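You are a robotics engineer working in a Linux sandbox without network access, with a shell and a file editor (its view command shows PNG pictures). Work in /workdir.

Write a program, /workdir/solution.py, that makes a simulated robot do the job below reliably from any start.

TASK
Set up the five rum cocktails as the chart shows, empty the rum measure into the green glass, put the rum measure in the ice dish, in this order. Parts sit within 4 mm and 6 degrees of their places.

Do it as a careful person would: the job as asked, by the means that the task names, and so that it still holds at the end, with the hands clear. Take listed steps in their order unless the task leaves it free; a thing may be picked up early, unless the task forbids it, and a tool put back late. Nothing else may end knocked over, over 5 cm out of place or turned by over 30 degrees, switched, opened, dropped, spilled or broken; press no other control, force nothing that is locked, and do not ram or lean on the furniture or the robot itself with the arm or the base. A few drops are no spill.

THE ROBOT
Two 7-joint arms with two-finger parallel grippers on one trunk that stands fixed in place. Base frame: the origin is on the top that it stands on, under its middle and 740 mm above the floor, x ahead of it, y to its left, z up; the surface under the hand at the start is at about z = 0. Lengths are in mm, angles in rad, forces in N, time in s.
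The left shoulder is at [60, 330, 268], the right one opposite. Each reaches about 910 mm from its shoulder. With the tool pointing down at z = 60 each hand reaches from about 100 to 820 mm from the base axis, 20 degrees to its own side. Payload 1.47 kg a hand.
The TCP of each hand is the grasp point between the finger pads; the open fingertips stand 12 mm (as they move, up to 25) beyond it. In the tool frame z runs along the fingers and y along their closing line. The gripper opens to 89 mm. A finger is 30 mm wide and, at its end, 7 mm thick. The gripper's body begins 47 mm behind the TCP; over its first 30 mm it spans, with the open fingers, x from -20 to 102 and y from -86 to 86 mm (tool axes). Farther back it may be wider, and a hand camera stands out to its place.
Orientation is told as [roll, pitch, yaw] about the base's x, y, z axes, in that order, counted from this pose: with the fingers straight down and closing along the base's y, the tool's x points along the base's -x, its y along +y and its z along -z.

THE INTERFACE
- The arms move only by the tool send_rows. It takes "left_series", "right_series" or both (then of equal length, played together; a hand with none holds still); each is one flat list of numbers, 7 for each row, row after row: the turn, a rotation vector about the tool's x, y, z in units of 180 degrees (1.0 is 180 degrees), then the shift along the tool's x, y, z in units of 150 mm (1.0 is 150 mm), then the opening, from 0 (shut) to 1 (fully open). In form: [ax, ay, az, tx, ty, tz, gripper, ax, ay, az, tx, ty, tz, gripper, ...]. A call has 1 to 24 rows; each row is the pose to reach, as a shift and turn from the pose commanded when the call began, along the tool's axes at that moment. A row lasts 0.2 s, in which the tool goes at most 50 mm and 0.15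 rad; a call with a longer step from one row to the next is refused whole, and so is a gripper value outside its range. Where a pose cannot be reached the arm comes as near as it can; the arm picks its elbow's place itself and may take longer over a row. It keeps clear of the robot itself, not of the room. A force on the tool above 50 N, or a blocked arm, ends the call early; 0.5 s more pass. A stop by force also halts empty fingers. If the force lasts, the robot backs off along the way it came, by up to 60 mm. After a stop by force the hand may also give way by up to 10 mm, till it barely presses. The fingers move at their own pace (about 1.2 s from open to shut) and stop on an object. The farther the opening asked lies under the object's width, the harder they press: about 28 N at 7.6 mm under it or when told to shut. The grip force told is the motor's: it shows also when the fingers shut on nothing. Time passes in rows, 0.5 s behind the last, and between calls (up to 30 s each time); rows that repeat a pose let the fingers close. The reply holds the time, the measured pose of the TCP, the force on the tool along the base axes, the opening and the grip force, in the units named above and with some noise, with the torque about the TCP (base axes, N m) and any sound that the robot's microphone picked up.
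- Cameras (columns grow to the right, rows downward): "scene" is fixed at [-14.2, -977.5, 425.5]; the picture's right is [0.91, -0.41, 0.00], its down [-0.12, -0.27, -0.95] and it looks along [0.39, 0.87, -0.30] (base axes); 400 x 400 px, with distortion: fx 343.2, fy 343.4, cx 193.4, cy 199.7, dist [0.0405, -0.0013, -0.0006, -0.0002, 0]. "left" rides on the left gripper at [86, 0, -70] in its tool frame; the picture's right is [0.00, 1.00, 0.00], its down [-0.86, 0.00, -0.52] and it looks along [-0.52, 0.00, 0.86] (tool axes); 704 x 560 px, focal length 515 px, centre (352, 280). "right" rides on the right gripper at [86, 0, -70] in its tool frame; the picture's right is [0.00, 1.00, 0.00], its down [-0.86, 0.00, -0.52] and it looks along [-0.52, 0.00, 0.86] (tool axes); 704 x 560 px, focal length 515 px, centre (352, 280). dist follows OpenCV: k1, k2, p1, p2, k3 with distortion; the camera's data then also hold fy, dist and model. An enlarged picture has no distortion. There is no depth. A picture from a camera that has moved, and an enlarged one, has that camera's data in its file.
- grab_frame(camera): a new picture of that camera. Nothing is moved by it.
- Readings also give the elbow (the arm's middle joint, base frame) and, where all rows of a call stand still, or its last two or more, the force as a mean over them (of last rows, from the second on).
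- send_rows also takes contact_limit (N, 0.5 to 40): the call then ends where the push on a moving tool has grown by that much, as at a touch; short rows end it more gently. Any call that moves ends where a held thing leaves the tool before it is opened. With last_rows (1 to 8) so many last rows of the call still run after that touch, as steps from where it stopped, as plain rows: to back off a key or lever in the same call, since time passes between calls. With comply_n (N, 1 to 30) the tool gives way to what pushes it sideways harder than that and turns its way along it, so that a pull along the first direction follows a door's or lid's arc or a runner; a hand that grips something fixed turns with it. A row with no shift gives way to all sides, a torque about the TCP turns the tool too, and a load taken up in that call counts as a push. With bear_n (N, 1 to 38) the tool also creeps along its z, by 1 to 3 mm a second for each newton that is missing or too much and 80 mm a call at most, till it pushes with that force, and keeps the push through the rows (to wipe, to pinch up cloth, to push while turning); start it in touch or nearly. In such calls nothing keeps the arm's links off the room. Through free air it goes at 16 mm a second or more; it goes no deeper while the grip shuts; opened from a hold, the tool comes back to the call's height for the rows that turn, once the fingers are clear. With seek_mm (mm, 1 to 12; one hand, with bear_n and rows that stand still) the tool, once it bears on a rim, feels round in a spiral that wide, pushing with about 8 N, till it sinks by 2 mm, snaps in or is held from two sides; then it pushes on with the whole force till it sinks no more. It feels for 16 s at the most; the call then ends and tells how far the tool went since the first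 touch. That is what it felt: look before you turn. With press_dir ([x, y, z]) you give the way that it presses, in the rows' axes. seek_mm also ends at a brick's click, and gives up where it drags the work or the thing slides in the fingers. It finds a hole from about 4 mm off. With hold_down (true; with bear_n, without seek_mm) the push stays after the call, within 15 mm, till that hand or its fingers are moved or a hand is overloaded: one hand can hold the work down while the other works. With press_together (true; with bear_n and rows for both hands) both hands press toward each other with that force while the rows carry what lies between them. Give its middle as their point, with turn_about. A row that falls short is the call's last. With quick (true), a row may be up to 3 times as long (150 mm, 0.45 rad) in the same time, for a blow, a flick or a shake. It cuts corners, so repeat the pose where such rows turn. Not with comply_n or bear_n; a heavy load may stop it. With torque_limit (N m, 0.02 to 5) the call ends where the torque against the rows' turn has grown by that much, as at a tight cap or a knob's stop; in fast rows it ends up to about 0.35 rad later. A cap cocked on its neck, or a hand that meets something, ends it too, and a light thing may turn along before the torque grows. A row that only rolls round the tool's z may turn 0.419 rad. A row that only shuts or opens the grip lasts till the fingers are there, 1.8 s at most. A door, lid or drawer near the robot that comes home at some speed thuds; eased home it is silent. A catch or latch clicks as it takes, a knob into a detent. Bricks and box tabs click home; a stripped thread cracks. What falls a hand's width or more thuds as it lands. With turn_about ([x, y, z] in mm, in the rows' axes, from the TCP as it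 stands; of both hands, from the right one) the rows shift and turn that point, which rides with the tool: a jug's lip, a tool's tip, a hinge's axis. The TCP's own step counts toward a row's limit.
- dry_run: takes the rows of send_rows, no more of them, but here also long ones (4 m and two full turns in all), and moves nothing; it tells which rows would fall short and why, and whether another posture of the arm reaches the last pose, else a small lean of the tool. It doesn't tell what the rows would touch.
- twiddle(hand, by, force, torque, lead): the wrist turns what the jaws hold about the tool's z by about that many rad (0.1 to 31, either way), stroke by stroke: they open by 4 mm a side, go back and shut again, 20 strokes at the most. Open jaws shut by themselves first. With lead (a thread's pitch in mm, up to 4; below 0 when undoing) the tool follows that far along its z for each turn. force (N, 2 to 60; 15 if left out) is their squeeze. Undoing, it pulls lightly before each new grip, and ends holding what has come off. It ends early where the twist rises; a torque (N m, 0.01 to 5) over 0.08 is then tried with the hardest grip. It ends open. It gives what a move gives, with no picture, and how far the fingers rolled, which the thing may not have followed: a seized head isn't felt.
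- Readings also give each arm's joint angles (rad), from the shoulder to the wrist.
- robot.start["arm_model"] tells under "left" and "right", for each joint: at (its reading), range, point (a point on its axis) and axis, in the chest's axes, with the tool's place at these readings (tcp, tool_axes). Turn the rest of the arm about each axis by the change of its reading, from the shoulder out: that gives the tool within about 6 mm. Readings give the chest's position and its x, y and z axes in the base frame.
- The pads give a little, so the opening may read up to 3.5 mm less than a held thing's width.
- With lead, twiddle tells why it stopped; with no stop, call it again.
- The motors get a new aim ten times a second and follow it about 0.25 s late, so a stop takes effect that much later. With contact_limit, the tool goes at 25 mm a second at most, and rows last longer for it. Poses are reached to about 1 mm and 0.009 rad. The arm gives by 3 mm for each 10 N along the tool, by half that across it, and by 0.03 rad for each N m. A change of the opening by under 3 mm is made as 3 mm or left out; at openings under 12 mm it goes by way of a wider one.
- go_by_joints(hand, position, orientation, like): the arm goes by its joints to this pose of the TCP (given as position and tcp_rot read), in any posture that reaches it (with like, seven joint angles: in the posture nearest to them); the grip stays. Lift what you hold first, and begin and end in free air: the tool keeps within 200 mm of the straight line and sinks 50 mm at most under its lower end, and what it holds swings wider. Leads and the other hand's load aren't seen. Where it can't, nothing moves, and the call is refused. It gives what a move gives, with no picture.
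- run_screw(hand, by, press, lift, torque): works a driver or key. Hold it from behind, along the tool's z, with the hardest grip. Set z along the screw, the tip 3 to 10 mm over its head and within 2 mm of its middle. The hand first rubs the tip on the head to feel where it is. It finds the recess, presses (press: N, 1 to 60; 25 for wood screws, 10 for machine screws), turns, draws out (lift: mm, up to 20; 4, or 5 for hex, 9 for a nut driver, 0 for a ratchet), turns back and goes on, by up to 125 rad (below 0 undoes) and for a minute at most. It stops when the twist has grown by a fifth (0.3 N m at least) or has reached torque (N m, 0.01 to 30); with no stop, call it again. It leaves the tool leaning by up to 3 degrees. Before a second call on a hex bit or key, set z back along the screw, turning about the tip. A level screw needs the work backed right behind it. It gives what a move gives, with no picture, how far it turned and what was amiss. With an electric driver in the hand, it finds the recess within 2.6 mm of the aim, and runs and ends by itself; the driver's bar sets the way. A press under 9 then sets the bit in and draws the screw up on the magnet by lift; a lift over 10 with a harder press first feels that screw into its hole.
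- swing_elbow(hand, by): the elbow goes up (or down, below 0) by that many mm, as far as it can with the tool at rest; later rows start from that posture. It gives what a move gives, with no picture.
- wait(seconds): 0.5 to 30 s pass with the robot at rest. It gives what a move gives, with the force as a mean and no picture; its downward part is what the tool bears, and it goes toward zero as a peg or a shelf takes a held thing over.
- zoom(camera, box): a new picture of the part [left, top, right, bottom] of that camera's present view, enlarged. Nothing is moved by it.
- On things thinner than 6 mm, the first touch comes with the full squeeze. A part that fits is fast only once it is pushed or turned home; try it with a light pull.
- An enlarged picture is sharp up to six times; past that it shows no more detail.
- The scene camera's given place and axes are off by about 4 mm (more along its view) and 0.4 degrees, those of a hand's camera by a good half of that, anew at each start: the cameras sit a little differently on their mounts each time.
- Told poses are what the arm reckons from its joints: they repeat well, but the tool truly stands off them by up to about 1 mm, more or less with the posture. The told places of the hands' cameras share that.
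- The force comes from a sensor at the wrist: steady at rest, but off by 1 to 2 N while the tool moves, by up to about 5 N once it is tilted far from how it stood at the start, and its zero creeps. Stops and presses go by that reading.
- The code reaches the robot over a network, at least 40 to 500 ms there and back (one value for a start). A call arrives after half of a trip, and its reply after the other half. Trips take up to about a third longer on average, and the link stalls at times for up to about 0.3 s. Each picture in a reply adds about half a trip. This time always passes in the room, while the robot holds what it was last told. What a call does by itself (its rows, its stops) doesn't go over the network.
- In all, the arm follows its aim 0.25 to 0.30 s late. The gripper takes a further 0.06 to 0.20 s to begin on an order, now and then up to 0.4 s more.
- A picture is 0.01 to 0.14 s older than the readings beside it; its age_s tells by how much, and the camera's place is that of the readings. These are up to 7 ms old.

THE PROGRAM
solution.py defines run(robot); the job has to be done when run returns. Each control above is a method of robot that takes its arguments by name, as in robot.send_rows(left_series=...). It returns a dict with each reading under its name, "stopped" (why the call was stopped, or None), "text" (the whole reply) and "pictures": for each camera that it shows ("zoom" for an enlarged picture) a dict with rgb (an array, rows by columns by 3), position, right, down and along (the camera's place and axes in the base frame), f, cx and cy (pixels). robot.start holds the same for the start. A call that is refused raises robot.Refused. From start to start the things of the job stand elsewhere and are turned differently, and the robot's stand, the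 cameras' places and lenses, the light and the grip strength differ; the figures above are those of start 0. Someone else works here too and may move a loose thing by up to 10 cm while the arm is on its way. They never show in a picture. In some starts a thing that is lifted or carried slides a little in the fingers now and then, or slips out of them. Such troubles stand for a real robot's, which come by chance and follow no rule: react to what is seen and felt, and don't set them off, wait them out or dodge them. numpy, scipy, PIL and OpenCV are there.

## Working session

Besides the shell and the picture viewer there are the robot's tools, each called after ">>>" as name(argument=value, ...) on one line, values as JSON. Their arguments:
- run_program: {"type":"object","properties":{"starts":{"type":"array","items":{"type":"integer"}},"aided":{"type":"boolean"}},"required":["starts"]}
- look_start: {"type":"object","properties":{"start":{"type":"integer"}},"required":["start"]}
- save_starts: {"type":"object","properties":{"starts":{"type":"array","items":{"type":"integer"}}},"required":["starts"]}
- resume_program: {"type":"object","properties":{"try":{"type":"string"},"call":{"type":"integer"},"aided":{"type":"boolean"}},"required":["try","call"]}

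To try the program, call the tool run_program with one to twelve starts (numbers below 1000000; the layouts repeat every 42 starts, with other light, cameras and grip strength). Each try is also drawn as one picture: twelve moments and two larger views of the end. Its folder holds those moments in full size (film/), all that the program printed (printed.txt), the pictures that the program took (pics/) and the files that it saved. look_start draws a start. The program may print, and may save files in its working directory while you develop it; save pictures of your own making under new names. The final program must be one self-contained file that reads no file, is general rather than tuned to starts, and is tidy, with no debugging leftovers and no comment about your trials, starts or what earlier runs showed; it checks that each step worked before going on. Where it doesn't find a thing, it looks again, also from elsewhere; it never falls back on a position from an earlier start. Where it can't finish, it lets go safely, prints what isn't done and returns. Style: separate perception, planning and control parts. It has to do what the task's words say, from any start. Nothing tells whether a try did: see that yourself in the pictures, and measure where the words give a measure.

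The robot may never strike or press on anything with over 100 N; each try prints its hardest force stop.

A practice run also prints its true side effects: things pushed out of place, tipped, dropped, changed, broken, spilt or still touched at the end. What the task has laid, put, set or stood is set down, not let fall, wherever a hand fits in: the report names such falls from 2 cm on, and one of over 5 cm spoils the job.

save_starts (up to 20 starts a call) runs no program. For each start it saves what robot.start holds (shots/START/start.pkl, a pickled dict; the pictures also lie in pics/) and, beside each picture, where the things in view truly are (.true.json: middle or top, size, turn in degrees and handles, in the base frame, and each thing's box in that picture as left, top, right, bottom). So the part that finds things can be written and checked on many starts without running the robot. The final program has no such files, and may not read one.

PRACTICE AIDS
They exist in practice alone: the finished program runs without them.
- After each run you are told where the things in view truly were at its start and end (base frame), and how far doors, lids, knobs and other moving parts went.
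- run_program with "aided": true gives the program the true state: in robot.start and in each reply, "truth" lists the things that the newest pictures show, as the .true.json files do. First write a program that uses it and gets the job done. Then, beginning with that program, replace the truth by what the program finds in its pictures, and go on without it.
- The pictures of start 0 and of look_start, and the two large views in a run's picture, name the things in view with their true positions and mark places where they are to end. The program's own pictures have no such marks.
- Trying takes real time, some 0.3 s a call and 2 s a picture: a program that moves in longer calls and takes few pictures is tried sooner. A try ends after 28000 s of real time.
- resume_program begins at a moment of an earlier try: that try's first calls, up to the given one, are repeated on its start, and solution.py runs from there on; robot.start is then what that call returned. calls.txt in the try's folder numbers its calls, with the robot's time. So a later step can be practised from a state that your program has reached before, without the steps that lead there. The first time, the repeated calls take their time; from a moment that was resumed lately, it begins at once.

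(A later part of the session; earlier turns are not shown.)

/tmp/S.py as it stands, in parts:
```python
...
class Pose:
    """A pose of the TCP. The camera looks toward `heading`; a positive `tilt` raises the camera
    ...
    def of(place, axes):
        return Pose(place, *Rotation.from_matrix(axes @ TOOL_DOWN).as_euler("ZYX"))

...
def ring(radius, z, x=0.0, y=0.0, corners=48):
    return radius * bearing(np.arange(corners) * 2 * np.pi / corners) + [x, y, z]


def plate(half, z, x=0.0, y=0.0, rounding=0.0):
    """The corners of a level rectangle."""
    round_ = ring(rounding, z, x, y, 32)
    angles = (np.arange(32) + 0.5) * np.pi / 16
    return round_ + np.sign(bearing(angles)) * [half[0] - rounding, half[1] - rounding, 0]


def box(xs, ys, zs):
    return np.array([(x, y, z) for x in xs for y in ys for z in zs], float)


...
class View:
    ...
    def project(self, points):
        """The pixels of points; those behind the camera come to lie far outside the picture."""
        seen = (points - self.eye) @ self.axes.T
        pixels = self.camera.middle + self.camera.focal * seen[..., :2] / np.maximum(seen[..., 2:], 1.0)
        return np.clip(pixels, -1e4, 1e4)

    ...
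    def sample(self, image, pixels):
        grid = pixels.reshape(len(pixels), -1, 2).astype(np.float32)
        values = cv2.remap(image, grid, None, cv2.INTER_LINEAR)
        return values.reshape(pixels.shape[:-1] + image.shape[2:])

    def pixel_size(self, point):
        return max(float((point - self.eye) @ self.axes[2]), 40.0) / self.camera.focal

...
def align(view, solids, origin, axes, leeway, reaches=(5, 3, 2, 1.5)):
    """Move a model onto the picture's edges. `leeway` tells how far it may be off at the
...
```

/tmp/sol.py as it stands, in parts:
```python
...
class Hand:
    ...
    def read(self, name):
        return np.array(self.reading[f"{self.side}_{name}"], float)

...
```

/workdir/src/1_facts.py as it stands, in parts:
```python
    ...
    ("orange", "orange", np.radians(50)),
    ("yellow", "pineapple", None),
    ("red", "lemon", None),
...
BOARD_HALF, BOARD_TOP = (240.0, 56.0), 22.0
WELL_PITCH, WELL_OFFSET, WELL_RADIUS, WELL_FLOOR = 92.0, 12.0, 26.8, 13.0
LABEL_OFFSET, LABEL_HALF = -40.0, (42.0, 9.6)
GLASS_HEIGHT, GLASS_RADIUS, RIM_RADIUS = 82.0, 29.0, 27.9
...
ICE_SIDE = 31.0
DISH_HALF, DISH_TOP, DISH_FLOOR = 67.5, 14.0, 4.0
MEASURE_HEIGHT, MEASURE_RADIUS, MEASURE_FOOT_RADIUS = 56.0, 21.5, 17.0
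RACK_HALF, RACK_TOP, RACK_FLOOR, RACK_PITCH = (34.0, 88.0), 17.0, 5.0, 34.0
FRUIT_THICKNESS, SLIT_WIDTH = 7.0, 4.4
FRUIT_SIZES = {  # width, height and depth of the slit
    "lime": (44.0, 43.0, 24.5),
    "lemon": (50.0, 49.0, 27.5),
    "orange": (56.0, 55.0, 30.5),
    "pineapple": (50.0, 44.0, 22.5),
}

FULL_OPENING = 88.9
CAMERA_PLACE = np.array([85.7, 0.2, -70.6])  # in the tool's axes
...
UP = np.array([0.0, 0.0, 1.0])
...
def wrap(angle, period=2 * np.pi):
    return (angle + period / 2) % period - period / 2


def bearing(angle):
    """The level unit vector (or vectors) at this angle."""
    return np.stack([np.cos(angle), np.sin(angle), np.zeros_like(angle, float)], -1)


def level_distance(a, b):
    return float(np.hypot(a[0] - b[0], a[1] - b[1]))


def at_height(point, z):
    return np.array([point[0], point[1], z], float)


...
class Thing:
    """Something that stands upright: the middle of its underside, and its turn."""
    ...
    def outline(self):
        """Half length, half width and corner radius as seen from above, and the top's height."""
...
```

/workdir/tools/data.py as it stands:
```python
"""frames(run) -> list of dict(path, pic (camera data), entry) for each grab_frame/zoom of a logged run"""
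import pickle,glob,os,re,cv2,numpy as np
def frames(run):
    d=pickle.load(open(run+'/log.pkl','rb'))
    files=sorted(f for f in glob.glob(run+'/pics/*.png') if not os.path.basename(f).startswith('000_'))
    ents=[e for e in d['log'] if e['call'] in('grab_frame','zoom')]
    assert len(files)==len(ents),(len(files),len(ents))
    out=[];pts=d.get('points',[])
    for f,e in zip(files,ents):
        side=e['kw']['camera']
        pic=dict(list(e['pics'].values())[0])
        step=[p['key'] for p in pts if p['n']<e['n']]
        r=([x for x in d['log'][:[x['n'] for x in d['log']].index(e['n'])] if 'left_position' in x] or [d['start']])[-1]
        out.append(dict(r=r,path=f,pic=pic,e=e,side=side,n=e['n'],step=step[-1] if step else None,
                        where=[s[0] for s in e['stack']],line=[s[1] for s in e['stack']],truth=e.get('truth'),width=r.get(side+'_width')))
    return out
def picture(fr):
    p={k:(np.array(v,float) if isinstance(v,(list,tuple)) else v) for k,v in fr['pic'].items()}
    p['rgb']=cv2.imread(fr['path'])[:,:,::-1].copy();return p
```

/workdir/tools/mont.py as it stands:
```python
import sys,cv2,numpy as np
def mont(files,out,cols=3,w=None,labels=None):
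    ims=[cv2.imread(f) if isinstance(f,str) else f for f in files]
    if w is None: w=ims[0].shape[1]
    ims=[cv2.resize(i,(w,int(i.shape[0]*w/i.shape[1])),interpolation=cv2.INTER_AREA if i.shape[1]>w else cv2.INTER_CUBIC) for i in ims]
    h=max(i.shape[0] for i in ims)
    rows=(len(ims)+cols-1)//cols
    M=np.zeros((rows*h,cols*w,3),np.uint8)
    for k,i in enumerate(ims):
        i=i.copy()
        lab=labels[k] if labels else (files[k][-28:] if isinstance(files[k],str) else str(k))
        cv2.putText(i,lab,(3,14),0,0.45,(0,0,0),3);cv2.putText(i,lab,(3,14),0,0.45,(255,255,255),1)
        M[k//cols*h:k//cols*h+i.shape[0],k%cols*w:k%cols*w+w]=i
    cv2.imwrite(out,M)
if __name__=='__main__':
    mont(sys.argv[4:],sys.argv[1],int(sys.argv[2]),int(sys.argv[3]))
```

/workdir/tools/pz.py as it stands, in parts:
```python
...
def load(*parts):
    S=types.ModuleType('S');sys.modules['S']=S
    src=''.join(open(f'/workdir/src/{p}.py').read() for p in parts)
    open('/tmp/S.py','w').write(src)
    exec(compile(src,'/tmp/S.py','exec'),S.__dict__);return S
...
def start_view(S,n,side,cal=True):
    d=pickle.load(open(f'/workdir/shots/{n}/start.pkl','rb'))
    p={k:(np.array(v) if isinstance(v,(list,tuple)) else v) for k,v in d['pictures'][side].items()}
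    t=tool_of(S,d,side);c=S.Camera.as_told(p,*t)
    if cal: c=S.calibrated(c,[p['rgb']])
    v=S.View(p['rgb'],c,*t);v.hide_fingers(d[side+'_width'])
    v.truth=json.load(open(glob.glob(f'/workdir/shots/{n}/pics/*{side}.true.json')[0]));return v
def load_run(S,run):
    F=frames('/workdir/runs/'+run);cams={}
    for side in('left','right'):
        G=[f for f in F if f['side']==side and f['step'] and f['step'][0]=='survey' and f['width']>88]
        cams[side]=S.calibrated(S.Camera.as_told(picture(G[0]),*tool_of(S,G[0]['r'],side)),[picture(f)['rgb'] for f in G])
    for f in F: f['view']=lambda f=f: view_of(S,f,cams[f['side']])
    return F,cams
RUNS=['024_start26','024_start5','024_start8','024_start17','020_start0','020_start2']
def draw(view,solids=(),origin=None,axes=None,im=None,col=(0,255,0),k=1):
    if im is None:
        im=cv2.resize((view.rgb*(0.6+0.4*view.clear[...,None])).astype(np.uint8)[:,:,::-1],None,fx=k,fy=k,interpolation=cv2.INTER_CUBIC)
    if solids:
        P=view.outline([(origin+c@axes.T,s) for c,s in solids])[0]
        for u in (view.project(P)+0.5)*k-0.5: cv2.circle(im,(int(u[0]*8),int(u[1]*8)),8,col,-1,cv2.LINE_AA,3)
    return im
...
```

View /workdir/tmp/a.jpg

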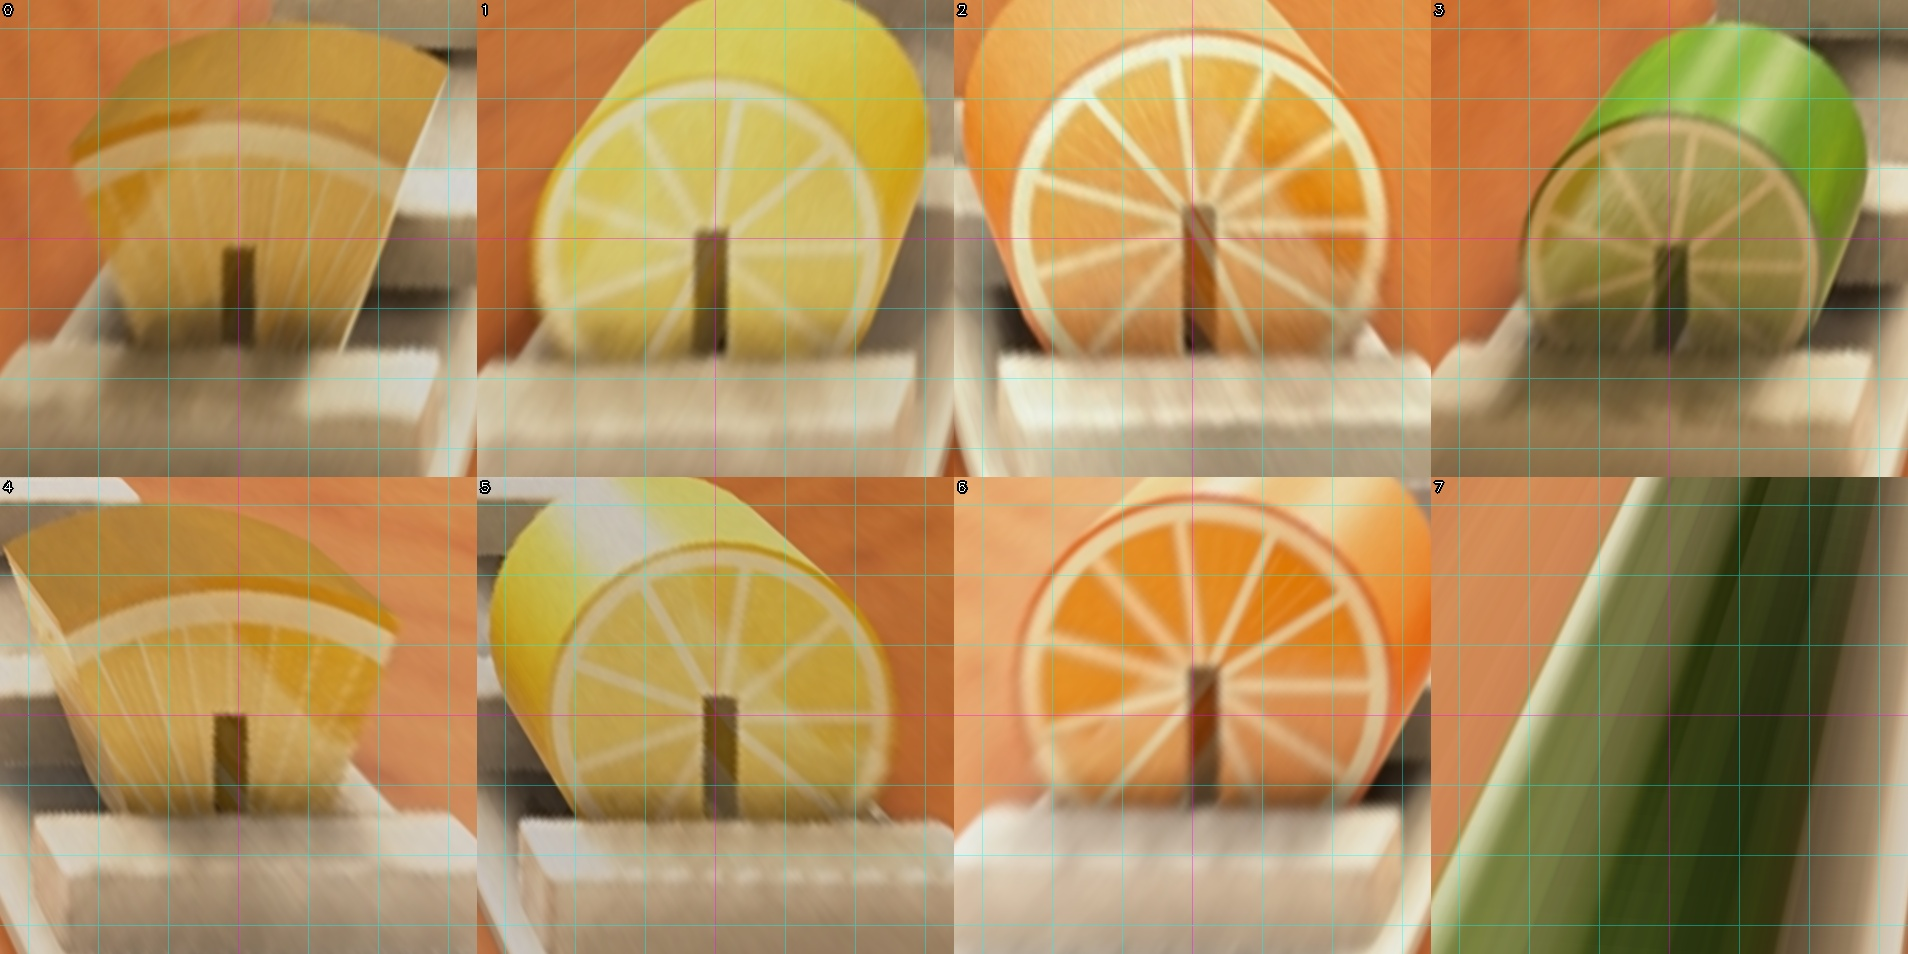

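View /workdir/tmp/b.jpg

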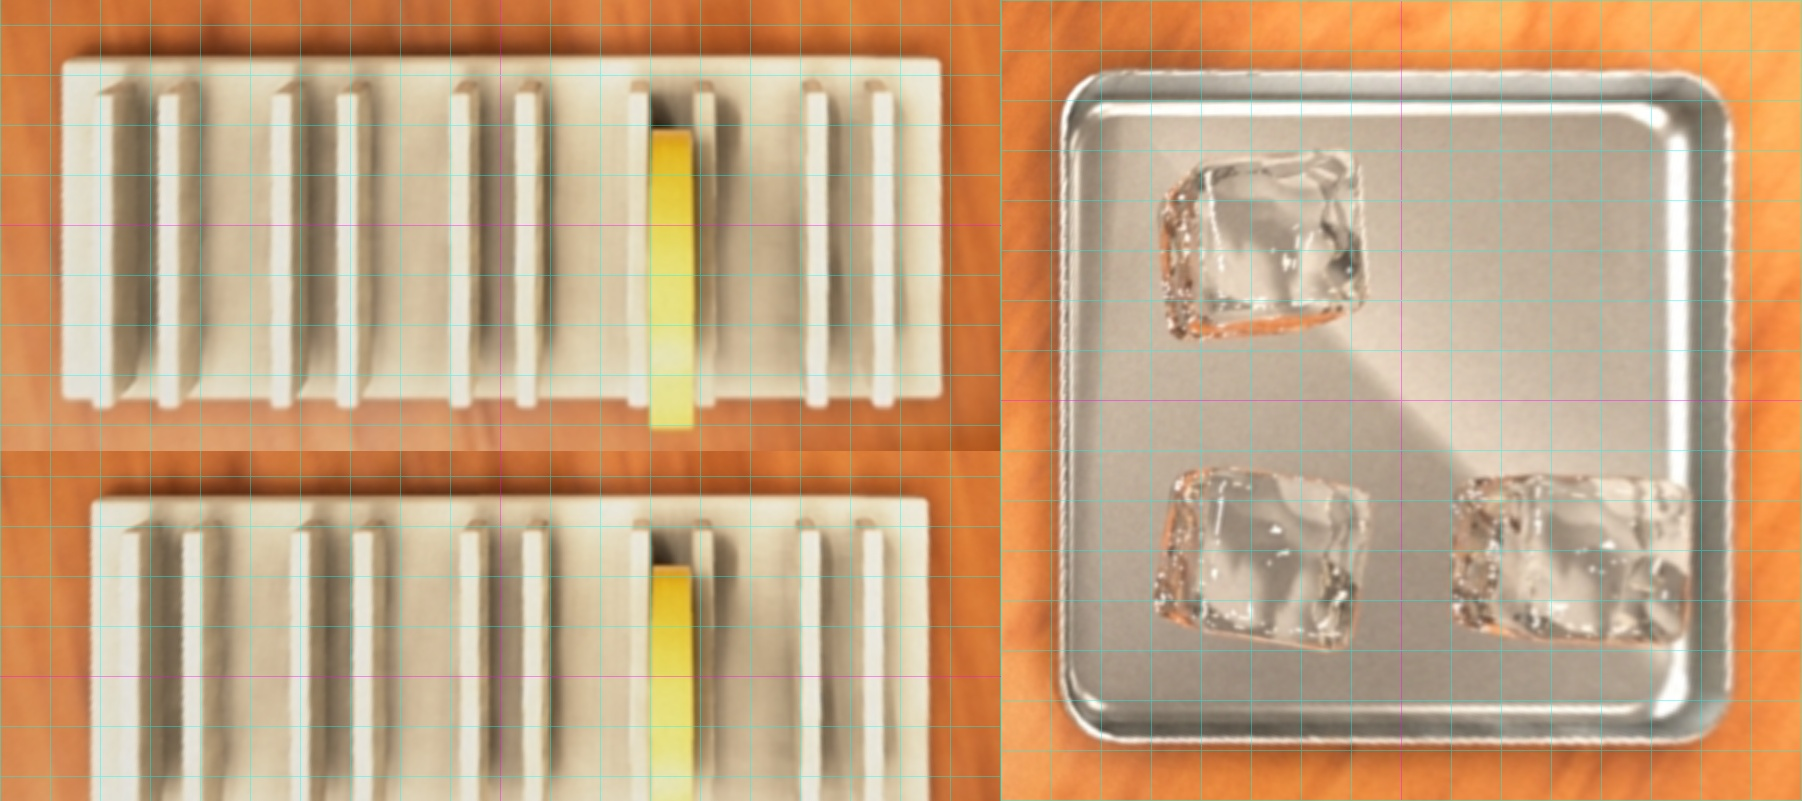

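```bash
cd /workdir && cat > src/2b_find.py <<'EOF'


def slab(profile):
    """The corners of a slice of fruit with this profile (x, z)."""
    return np.array([(x, side * FRUIT_THICKNESS / 2, z) for x, z in profile for side in (-1, 1)])


def wheel(kind):
    width, height, _ = FRUIT_SIZES[kind]
    return slab(ring(width / 2, 0, 0, height - width / 2)[:, :2])


def ice_block():
    shrunk = box(*[(-ICE_SIDE / 2 + 3, ICE_SIDE / 2 - 3)] * 2, (3, ICE_SIDE - 3))
    ball = box(*[(-1, -0.4, 0.4, 1)] * 3)
    return (shrunk[:, None] + 3 * ball / np.linalg.norm(ball, axis=1)[:, None]).reshape(-1, 3)


WEDGE = [(-11.5, 0), (11.5, 0), *((x, 44 - x**2 / 86) for x in np.linspace(-24.5, 24.5, 13))]
PLACES = np.arange(-2, 3)  # of the wells on the board and of the slots in the rack
MODELS = {  # solids with their shades, and the height at which most of their edges lie
    "glass": ([(ring(GLASS_RADIUS, GLASS_HEIGHT), -1),
               (ring(2 * RIM_RADIUS - GLASS_RADIUS, GLASS_HEIGHT), 1)], GLASS_HEIGHT),
    "measure": ([(ring(MEASURE_RADIUS, MEASURE_HEIGHT), 0),
                 (ring(MEASURE_RADIUS - 1.2, MEASURE_HEIGHT), 0)], MEASURE_HEIGHT),
    "board": ([(plate(BOARD_HALF, BOARD_TOP), 0)]
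              + [(plate(LABEL_HALF, BOARD_TOP, x, LABEL_OFFSET), 0) for x in PLACES * WELL_PITCH]
              + [(ring(WELL_RADIUS, BOARD_TOP, x, WELL_OFFSET), -1) for x in PLACES * WELL_PITCH],
              BOARD_TOP),
    "dish": ([(plate((DISH_HALF, DISH_HALF), DISH_TOP - 0.7, rounding=12), 0)], DISH_TOP),
    "rack": ([(plate(RACK_HALF, RACK_FLOOR), 1)], RACK_FLOOR),
    "ice": ([(ice_block(), 0)], ICE_SIDE / 2),
    "pineapple": ([(slab(WEDGE), 0)], 25.0),
    **{kind: ([(wheel(kind), 0)], 25.0) for kind in ("lime", "lemon", "orange")},
}
SYMMETRY = {"board": 2 * np.pi, "rack": np.pi, "dish": np.pi / 2, "ice": np.pi / 2}


def top_view(view, middle, size, cell):
    """The picture laid onto the level plane through `middle` (rows along x), and where it is clear."""
    x, y = (cell * np.arange(-count, count + 1, dtype=np.float32) for count in size)
    pixels = view.project(middle + np.stack(np.broadcast_arrays(x[:, None], y, np.float32(0)), -1))
    return view.sample(view.rgb, pixels), (view.sample(view.clear, pixels) > 0.99)


def edge_field(views, middle, size, cell):
    """The edges in a level plane as the views agree on them: the cosine and sine of twice their
    direction, weighted by their clearness, and how much of each cell is in sight."""
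    total = np.zeros((2 * size[0] + 1, 2 * size[1] + 1, 3), np.float32)
    for view in views:
        colours, clear = top_view(view, middle, size, cell)
        along_x, along_y = (cv2.Sobel(colours, -1, *order, scale=0.25) for order in ((0, 1), (1, 0)))
        xx, yy, xy = (cv2.GaussianBlur((a * b).sum(2), (0, 0), 0.8)
                      for a, b in ((along_x, along_x), (along_y, along_y), (along_x, along_y)))
        scale = 1 / (xx + yy + 14.0**2)
        clear = cv2.erode(clear.astype(np.float32), np.ones((3, 3)))
        total += np.dstack([(yy - xx) * scale * clear, -2 * xy * scale * clear, clear])
    return total / np.maximum(total[..., 2:], 1)


def peaks(scores, count, apart):
    """The indices of the best peaks of scores (turns, x, y), `apart` cells from each other."""
    best, found = scores.max(0), []
    for _ in range(count):
        x, y = np.unravel_index(best.argmax(), best.shape)
        if best[x, y] <= 0:
            break
        found.append((scores[:, x, y].argmax(), x, y))
        cv2.circle(best, (int(y), int(x)), int(apart), 0, -1)
    return found


def search(views, guess, span, turns=(0.0,), count=1):
    """The places within `span` (along x and y) of a guess, at these turns from it, where its
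    outline best matches the edges."""
    solids, height = MODELS[guess.kind]
    middle, eye = guess.foot + height * UP, views[0].eye
    cell = max(0.5, min(view.pixel_size(middle) for view in views))
    merged = 3 if guess.kind in ("board", "dish", "rack") else 1
    outlines = []
    for turn in turns:
        axes = upright(guess.yaw + turn)
        points, directions, _ = views[0].outline(
            [(guess.foot + corners @ axes.T, shade) for corners, shade in solids], 2.0 * merged)
        rays = np.stack([points, points + 0.1 * directions]) - eye
        ends = (eye - middle + rays * (middle[2] - eye[2]) / rays[..., 2:])[..., :2]
        outlines.append((ends[0] / (cell * merged), 2 * np.arctan2(*(ends[1] - ends[0]).T[::-1])))
    reach = int(max(np.abs(cells).max() for cells, _ in outlines)) + 2
    half = np.ceil(np.broadcast_to(span, 2) / (cell * merged)).astype(int)
    edges = edge_field(views, middle, (half + reach) * merged, cell)
    edges = cv2.split(cv2.blur(edges, (merged, merged))[::merged, ::merged])
    scores = []
    for cells, angles in outlines:
        sums = []
        for layer, weights in zip(edges, (np.cos(angles), np.sin(angles), 1.0)):
            kernel = np.zeros((2 * reach + 1, 2 * reach + 1), np.float32)
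            np.add.at(kernel, tuple(cells.round().astype(int).T + reach), weights)
            sums.append(cv2.filter2D(layer, -1, kernel)[reach:-reach, reach:-reach])
        scores.append((sums[0] + sums[1]) / (sums[2] + 0.3 * len(cells)))
    return [replace(guess, yaw=guess.yaw + turns[turn],
                    foot=guess.foot + [*(np.array([x, y]) - half) * cell * merged, 0])
            for turn, x, y in peaks(np.array(scores), count, 12 / (cell * merged))]


def fit_thing(view, thing, height_leeway=1.0, reaches=(5, 3, 2, 1.5)):
    turning = 0.0 if thing.kind in ("glass", "measure") else 0.1
    return align(view, MODELS[thing.kind][0], thing.foot, upright(thing.yaw),
                 (3, 3, height_leeway, 0, 0, turning), reaches)


def refined(views, thing):
    """A thing fitted in each view that shows it, and how well the best views bear it out."""
    fits = [fit_thing(view, thing) for view in views]
    merits = np.array([fit.support * min(fit.visible / 0.7, 1) for fit in fits])
    weights = merits**4 + 1e-9
    foot = np.average([fit.origin for fit in fits], 0, weights)
    turn = np.average([wrap(yaw_of(fit.axes) - thing.yaw) for fit in fits], 0, weights)
    return replace(thing, foot=at_height(foot, thing.foot[2]), yaw=thing.yaw + turn), merits.max()


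def find(views, kind, count, middle=COUNTER_MIDDLE, span=COUNTER_SPAN):
    """Candidates for things of a kind that stand on the counter, with their merits, best first."""
    turns = np.arange(0, SYMMETRY.get(kind, 0.01), np.radians(2 if kind == "board" else 4))
    guesses = search(views, Thing(kind, middle), span, turns, count)
    return sorted((refined(views, guess) for guess in guesses), key=lambda found: -found[1])
EOF
python3 - <<'EOF'
s=open('src/1_facts.py').read()
s=s.replace('''def level_distance''','''def upright(yaw):
    """The axes (columns) of something that stands upright."""
    return np.stack([bearing(yaw), bearing(yaw + np.pi / 2), UP], 1)


def yaw_of(axes):
    return float(np.arctan2(axes[1, 0], axes[0, 0]))


def level_distance''',1)
s=s.replace("FULL_OPENING =","COUNTER_MIDDLE, COUNTER_SPAN = np.array([310.0, 0.0, 0.0]), (300.0, 860.0)  # where things may be\n\nFULL_OPENING =",1)
open('src/1_facts.py','w').write(s)
EOF
cat >> tools/pz.py <<'EOF'
NAMES={'glass':'glass','measure':'rum measure','board':'tasting board','dish':'dish','rack':'garnish rack','ice':'ice block'}
def truths(T,kind):
    """list of (foot,yaw,name) from truth entries"""
    out={}
    for t in T:
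        n=t['name']
        if n==NAMES.get(kind) or (kind=='glass' and n.endswith('glass')) or n.startswith(kind+' w'):
            p=np.array([*t.get('centre',t.get('top'))[:2],t.get('foot_top_z',[0])[0]],float)
            out[tuple(p)]=(p,np.radians(t['yaw']),n)
        if kind=='rack' and n=='orange wheel' and t['foot_top_z'][0]==5 and not any(x['name']=='garnish rack' for x in T):
            a=np.radians(t['yaw']);p=np.array([t['centre'][0]+68*np.sin(a),t['centre'][1]-68*np.cos(a),0]);out[tuple(p)]=(p,a,'rack')
    return list(out.values())
EOF
cat > /tmp/t2.py <<'EOF'
import sys,time;sys.path.insert(0,'tools')
from pz import *
S=load('1_facts','2a_core','2b_find')
for r in RUNS:
    F,cams=load_run(S,r)
    G=[f for f in F if f['step'][0]=='survey' and f['view']().eye[2]>510 and f['view']().axes[2,2]<-.99]
    V=[f['view']() for f in G];T=sum((f['truth'] for f in G),[])
    print(r,len(V))
    for kind,c in(('glass',9),('measure',5),('board',3),('dish',3),('rack',3)):
        t0=time.time();R=S.find(V,kind,c);tt=truths(T,kind);o=[]
        for th,m in R:
            t=min(tt,key=lambda t:S.level_distance(t[0],th.foot));d=S.level_distance(t[0],th.foot)
            o.append(f'{m:.2f}:'+(f'{d:.1f}'+(f'/{np.degrees(S.wrap(th.yaw-t[1],S.SYMMETRY[kind])):.1f}' if kind in S.SYMMETRY else '') if d<10 else 'X'))
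        print(f'  {kind} {time.time()-t0:.1f}s',*o)
EOF
python3 /tmp/t2.py
```

```text
024_start26 6
  glass 1.7s 0.85:2.0 0.84:1.5 0.81:2.4 0.81:1.9 0.76:2.8 0.15:X 0.14:X 0.13:X 0.10:X
  measure 1.3s 0.69:1.3 0.53:X 0.22:X 0.16:X 0.15:X
  board 7.8s 0.84:1.6/0.4 0.78:X 0.76:X
  dish 1.8s 0.90:2.2/-0.2 0.57:X 0.57:X
  rack 2.5s 0.90:2.1/0.1 0.71:X 0.64:X
024_start5 6
  glass 1.5s 0.86:1.1 0.85:1.9 0.84:1.2 0.80:1.3 0.78:1.5 0.19:X 0.16:X 0.16:X 0.06:X
  measure 1.3s 0.58:2.4 0.37:X 0.34:X 0.30:X 0.24:X
  board 8.1s 0.79:1.5/-0.4 0.78:X 0.61:X
  dish 1.7s 0.86:2.5/0.1 0.57:X 0.47:X
  rack 2.2s 0.91:2.1/-0.1 0.67:X 0.65:X
024_start8 6
  glass 1.6s 0.87:0.9 0.84:1.4 0.83:1.3 0.78:0.2 0.63:1.1 0.18:X 0.15:X 0.15:X 0.13:X
  measure 1.3s 0.74:0.5 0.48:X 0.41:X 0.37:X 0.32:X
  board 7.4s 0.81:0.5/0.1 0.79:X 0.64:X
  dish 1.8s 0.84:0.6/0.4 0.62:7.5/0.3 0.45:9.8/-0.1
  rack 2.3s 0.89:1.4/-0.3 0.67:X 0.61:X
024_start17 6
  glass 1.6s 0.85:0.6 0.85:1.1 0.85:0.1 0.81:0.9 0.79:0.8 0.23:X 0.22:X 0.20:X 0.16:X
  measure 1.3s 0.69:0.4 0.48:X 0.43:X 0.36:X 0.35:X
  board 7.6s 0.81:0.9/0.5 0.78:X 0.73:X
  dish 1.7s 0.85:1.6/0.3 0.72:8.2/0.2 0.45:X
  rack 2.2s 0.88:1.1/-0.1 0.75:X 0.51:X
020_start0 6
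  glass 1.6s 0.88:0.8 0.88:0.9 0.86:0.9 0.85:0.4 0.83:1.3 0.19:X 0.15:X 0.14:X 0.13:X
  measure 1.2s 0.66:0.8 0.48:X 0.37:X 0.30:X 0.28:X
  board 7.3s 0.83:0.3/0.3 0.74:X 0.68:X
  dish 1.7s 0.85:1.1/0.2 0.63:X 0.56:X
  rack 2.3s 0.94:1.5/0.1 0.68:X 0.64:X
020_start2 6
  glass 1.5s 0.88:0.9 0.84:0.4 0.78:1.7 0.78:1.4 0.77:1.9 0.18:X 0.17:X 0.15:X 0.14:X
  measure 1.2s 0.75:0.9 0.44:X 0.33:X 0.26:X 0.23:X
  board 8.1s 0.83:1.3/-0.3 0.79:X 0.65:X
  dish 1.8s 0.75:0.7/-0.3 0.61:X 0.47:X
  rack 2.3s 0.94:1.6/-0.1 0.74:X 0.40:X
```

```bash
cd /workdir && cat > /tmp/t3.py <<'EOF'
import sys,time;sys.path.insert(0,'tools')
from pz import *
S=load('1_facts','2a_core','2b_find')
pts=np.vstack([S.ring(r,14.5,corners=16) for r in(6,13,20)]+[S.ring(25,z,corners=24) for z in(4,9)])
H={c:[] for c in S.COLOURS};FH={}
def hsv(v,P):
    u=v.project(P);ok=v.sample(v.clear,u)>.99
    return cv2.cvtColor(v.sample(v.rgb,u)[None]/255,cv2.COLOR_RGB2HSV)[0][ok]
sets=[]
for r in RUNS:
    F,cams=load_run(S,r)
    sets+=[(r,f['view'](),f['truth']) for f in F if f['step'][0]=='survey']
for n in range(42):
    for s in('left','right'):
        v=start_view(S,n,s);sets.append((n,v,v.truth))
pickle.dump([(a,v.__dict__|{'rgb':v.rgb.astype(np.uint8),'clear':v.clear.astype(np.uint8),'camera':v.camera.__dict__},t) for a,v,t in sets],open('/tmp/sets.pkl','wb'))
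edges=[-60,-25,-10,0,5,10,15,20,25,30,35,40,45,50,55,60,70,80,100,120,160,200,240,270,300]
for r,v,T in sets:
    if isinstance(T,dict):T=T['things']
    for p,a,n in truths(T,'glass'):
        h=hsv(v,p+pts)
        if len(h)>60:H[n.split()[0]].append(h)
    for k in S.FRUIT_SIZES:
        for p,a,n in truths(T,k):
            w,ht,_=S.FRUIT_SIZES[k]
            h=hsv(v,p+np.array([(x,y,ht-1-x*x/45) for x in np.linspace(-13,13,9) for y in(-1,1)])@S.upright(a).T)
            if len(h)>15:FH.setdefault(k,[]).append(np.median(h,0))
print('      ',*[f'{e:3d}' for e in edges[:-1]])
for c,hs in H.items():
    X=np.array([np.histogram(((h[:,0]+60)%360-60)[h[:,1]>.3],edges)[0]/len(h) for h in hs])
    print(f'{c:6}',*[f'{x*100:3.0f}' for x in X.mean(0)],len(hs))
for k,x in FH.items(): print(k,len(x),*[np.percentile(x,q,0) for q in(0,5,50,95,100)])
EOF
python3 /tmp/t3.py
```

```text
       -60 -25 -10   0   5  10  15  20  25  30  35  40  45  50  55  60  70  80 100 120 160 200 240 270
green    0   0   0   0   0   0   0   2   6   6   6   5   5   5   5  12  10  13   1   0   0   0   0   0 83
blue     1   2   3   3   4   5   5   3   0   0   0   0   0   0   0   0   0   0   0   0   0  13   2   0 61
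orange   0   0   0   0   0   0  13  60   6   0   0   0   0   0   0   0   0   0   0   0   0   0   0   0 92
yellow   0   0   0   0   0   0   0   3   9  13  27  24   7   1   0   0   0   0   0   0   0   0   0   0 62
red      0   0   0   2  24  30  19   6   0   0   0   0   0   0   0   0   0   0   0   0   0   0   0   0 75
lime 74 [65.57  0.42  0.51] [70.94  0.49  0.58] [80.39  0.64  0.74] [85.56  0.74  0.91] [88.21  0.75  0.99]
lemon 47 [47.7   0.13  0.8 ] [48.75  0.26  0.83] [55.77  0.47  0.95] [60.47  0.71  1.  ] [62.9   0.75  1.  ]
orange 49 [27.85  0.21  0.8 ] [29.01  0.34  0.84] [35.01  0.52  0.95] [43.47  0.74  1.  ] [59.65  0.8   1.  ]
pineapple 39 [34.2   0.49  0.67] [35.41  0.54  0.7 ] [38.07  0.64  0.83] [43.05  0.7   0.97] [58.39  0.71  1.  ]
```

```bash
cd /workdir && cat > /tmp/t4.py <<'EOF'
import sys,time;sys.path.insert(0,'tools')
from pz import *
S=load('1_facts','2a_core','2b_find')
rng=np.random.default_rng(0);ims=[];E=[]
for r in RUNS:
    F,cams=load_run(S,r)
    for f in F:
        if f['step'][0]!='add_ice':continue
        v=f['view']()
        tt=[t for t in truths(f['truth'],'ice') if t[0][2]<6 and S.level_distance(t[0],v.tcp)<15]
        if not tt or f['width']<40: continue
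        p,a,_=tt[0]
        g=S.Thing('ice',p+[*rng.uniform(-10,10,2),0],a+rng.uniform(-.3,.3))
        C=S.search([v],g,18,np.radians(np.arange(-42,45,6)),3)
        fits=[S.fit_thing(v,c,0.5) for c in C]
        k=int(np.argmax([x.support for x in fits]));fit=fits[k]
        h=S.Pose.of(v.tcp,v.tool).heading;d=fit.origin-p
        e=[d@S.bearing(h),d@S.bearing(h+np.pi/2),np.degrees(S.wrap(S.yaw_of(fit.axes)-a,np.pi/2)),fit.support,fit.visible,k,sorted(x.support for x in fits)[-2],v.tcp[2],S.level_distance(C[0].foot,p)]
        E.append(e)
        if np.hypot(*e[:2])>1.5 or abs(e[2])>4 or k: print(r,f['n'],np.array(e));ims.append(draw(v,S.MODELS['ice'][0],fit.origin,fit.axes))
E=np.array(E)
for m in(E[:,7]>120,E[:,7]<120):print(m.sum(),E[m].mean(0),E[m].std(0),E[m].min(0)[3],E[m].max(0)[6])
if ims:mont(ims[:8],'tmp/a.jpg',4,480)
EOF
python3 /tmp/t4.py
```

```text
024_start26 222 [  7.49  13.48  -4.07   0.45   1.     1.     0.42 188.8    0.69]
020_start0 231 [  9.93 -13.31   9.74   0.45   1.     1.     0.4  190.7    0.15]
020_start2 197 [-20.39  15.63  -5.35   0.42   1.     1.     0.31 189.3    1.16]
020_start2 258 [  5.2  -26.94   2.37   0.78   0.19   0.     0.75 188.3   27.28]
020_start2 260 [ 1.81  0.15  0.18  0.51  1.    0.    0.24 70.9   0.11]
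020_start2 294 [  7.31  -7.04   8.53   0.82   0.22   0.     0.79 189.5   10.5 ]
020_start2 296 [ 1.89  0.11  0.41  0.5   1.    0.    0.24 71.9   0.8 ]
18 [  0.58  -0.92   0.5    0.55   0.86   0.17   0.4  189.67   2.77] [6.01 8.71 3.63 0.12 0.27 0.37 0.14 0.88 6.36] 0.39997464412671885 0.7900269751720966
18 [ 0.21  0.    0.15  0.51  1.    0.    0.25 71.78  1.  ] [0.8  0.4  0.65 0.05 0.   0.   0.05 0.82 0.51] 0.3963682921325527 0.34766381029235593
```

```bash
cd /workdir && python3 - <<'EOF'
s=open('src/2b_find.py').read()
s=s.replace('''    return [replace(guess, yaw=guess.yaw + turns[turn],
                    foot=guess.foot + [*(np.array([x, y]) - half) * cell * merged, 0])
''','''    return [(replace(guess, yaw=guess.yaw + turns[turn],
                     foot=guess.foot + [*(np.array([x, y]) - half) * cell * merged, 0]),
             scores[turn][x, y])
''').replace("for guess in guesses","for guess, _ in guesses")
open('src/2b_find.py','w').write(s)
EOF
cat > /tmp/t5.py <<'EOF'
import sys,time;sys.path.insert(0,'tools')
from pz import *
S=load('1_facts','2a_core','2b_find')
ims=[]
for r in RUNS:
    F,cams=load_run(S,r)
    G=[f for f in F if f['step'][0]=='survey' and f['view']().eye[2]>510 and f['view']().axes[2,2]<-.99]
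    V=[f['view']() for f in G];T=sum((f['truth'] for f in G),[])
    p,a,_=truths(T,'dish')[0];tt=truths(T,'ice')
    V=sorted(V,key=lambda v:S.level_distance(v.eye,p))
    g=S.Thing('ice',S.at_height(p,4),a)
    for name,W in(('all',V),('one',V[:1])):
        C=S.search(W,g,60,np.radians(np.arange(-42,45,6)),8)
        C=[(c,m) for c,m in C if np.abs((c.foot-g.foot)@S.upright(a)).max()<45]
        print(r,name,*[(lambda t:f'{m:.2f}:{S.level_distance(t[0],c.foot):.0f}/{np.degrees(S.wrap(c.yaw-t[1],np.pi/2)):.0f}')(min(tt,key=lambda t:S.level_distance(t[0],c.foot))) for c,m in C[:6]])
    B=0;N=0
    for v in V:
        col,cl=S.top_view(v,S.at_height(p,20),(95,95),1.)
        e=np.linalg.norm(col-cv2.medianBlur(col.astype(np.uint8),9),axis=2)
        e=e**2/(e**2+8**2)
        B=B+e*cl;N=N+cl
    ims.append(cv2.cvtColor((255*B/np.maximum(N,1)).astype(np.uint8),cv2.COLOR_GRAY2BGR))
    for f in F:
        if f['step'][0]!='add_ice':continue
        v=f['view']()
        tt=[t for t in truths(f['truth'],'ice') if t[0][2]<6 and S.level_distance(t[0],v.tcp)<15]
        if not tt or f['width']<40: continue
        p,a,_=tt[0]
        C=S.search([v],S.Thing('ice',p,a+.05),20,np.radians(np.arange(-42,45,6)),2)
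        print('   ',round(v.tcp[2]),*[f'{m:.2f}:{S.level_distance(p,c.foot):.0f}' for c,m in C],end='')
    print()
mont(ims,'tmp/a.jpg',6,300)
EOF
python3 /tmp/t5.py
```

```text
024_start26 all 0.34:3/3 0.30:3/2 0.26:3/1 0.26:16/3 0.24:14/2 0.23:20/2
024_start26 one 0.36:3/3 0.35:3/1 0.34:3/2 0.32:17/9 0.26:12/3 0.23:20/2
    189 0.48:1 0.27:18    70 0.51:1 0.27:17    189 0.45:0 0.22:20    71 0.49:0 0.26:16    189 0.33:1 0.32:16    71 0.39:1 0.23:15
024_start5 all 0.34:4/-3 0.27:5/-4 0.23:9/-4
024_start5 one 0.42:2/2 0.40:2/3 0.27:10/2 0.25:33/2
    191 0.39:1 0.26:19    73 0.44:2 0.30:21    191 0.45:0 0.31:15    72 0.48:0 0.37:17    191 0.47:1 0.32:16    72 0.53:0 0.25:13
024_start8 all 0.38:1/2 0.31:2/1 0.26:1/-3 0.25:12/-5
024_start8 one 0.44:2/2 0.36:1/3 0.32:1/1 0.29:72/2 0.27:12/-11 0.26:12/3
    189 0.52:1 0.29:16    71 0.41:1 0.34:21    188 0.45:1 0.34:18    71 0.58:0 0.29:22    189 0.42:1 0.30:17    72 0.46:0 0.30:12
024_start17 all 0.41:1/2 0.36:3/1 0.32:1/3 0.25:11/-5 0.25:73/2 0.23:18/9
024_start17 one 0.40:3/1 0.39:1/2 0.36:1/3 0.29:18/21 0.27:73/2 0.25:28/-4
    190 0.50:1 0.30:17    72 0.44:0 0.27:12    190 0.48:0 0.26:17    72 0.59:0 0.30:20    191 0.35:0 0.25:21    72 0.40:1 0.21:20
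020_start0 all 0.33:1/2 0.32:2/1 0.23:2/3 0.20:14/2
020_start0 one 0.35:2/1 0.35:1/-4 0.33:2/3 0.30:76/-11 0.27:14/2
    190 0.33:0 0.29:22    72 0.56:1 0.29:22    190 0.50:0 0.28:17    72 0.40:0 0.33:20    191 0.38:1 0.35:17    73 0.41:0 0.29:15
020_start2 all 0.34:1/1 0.31:4/-3 0.30:2/2 0.23:13/14
020_start2 one 0.41:0/1 0.38:7/2 0.32:7/9 0.30:37/2
    189 0.30:1 0.23:14    71 0.48:0 0.27:20    188 0.33:8 0.33:19    71 0.47:1 0.23:16    190 0.33:11 0.28:7    72 0.42:0 0.23:19
```

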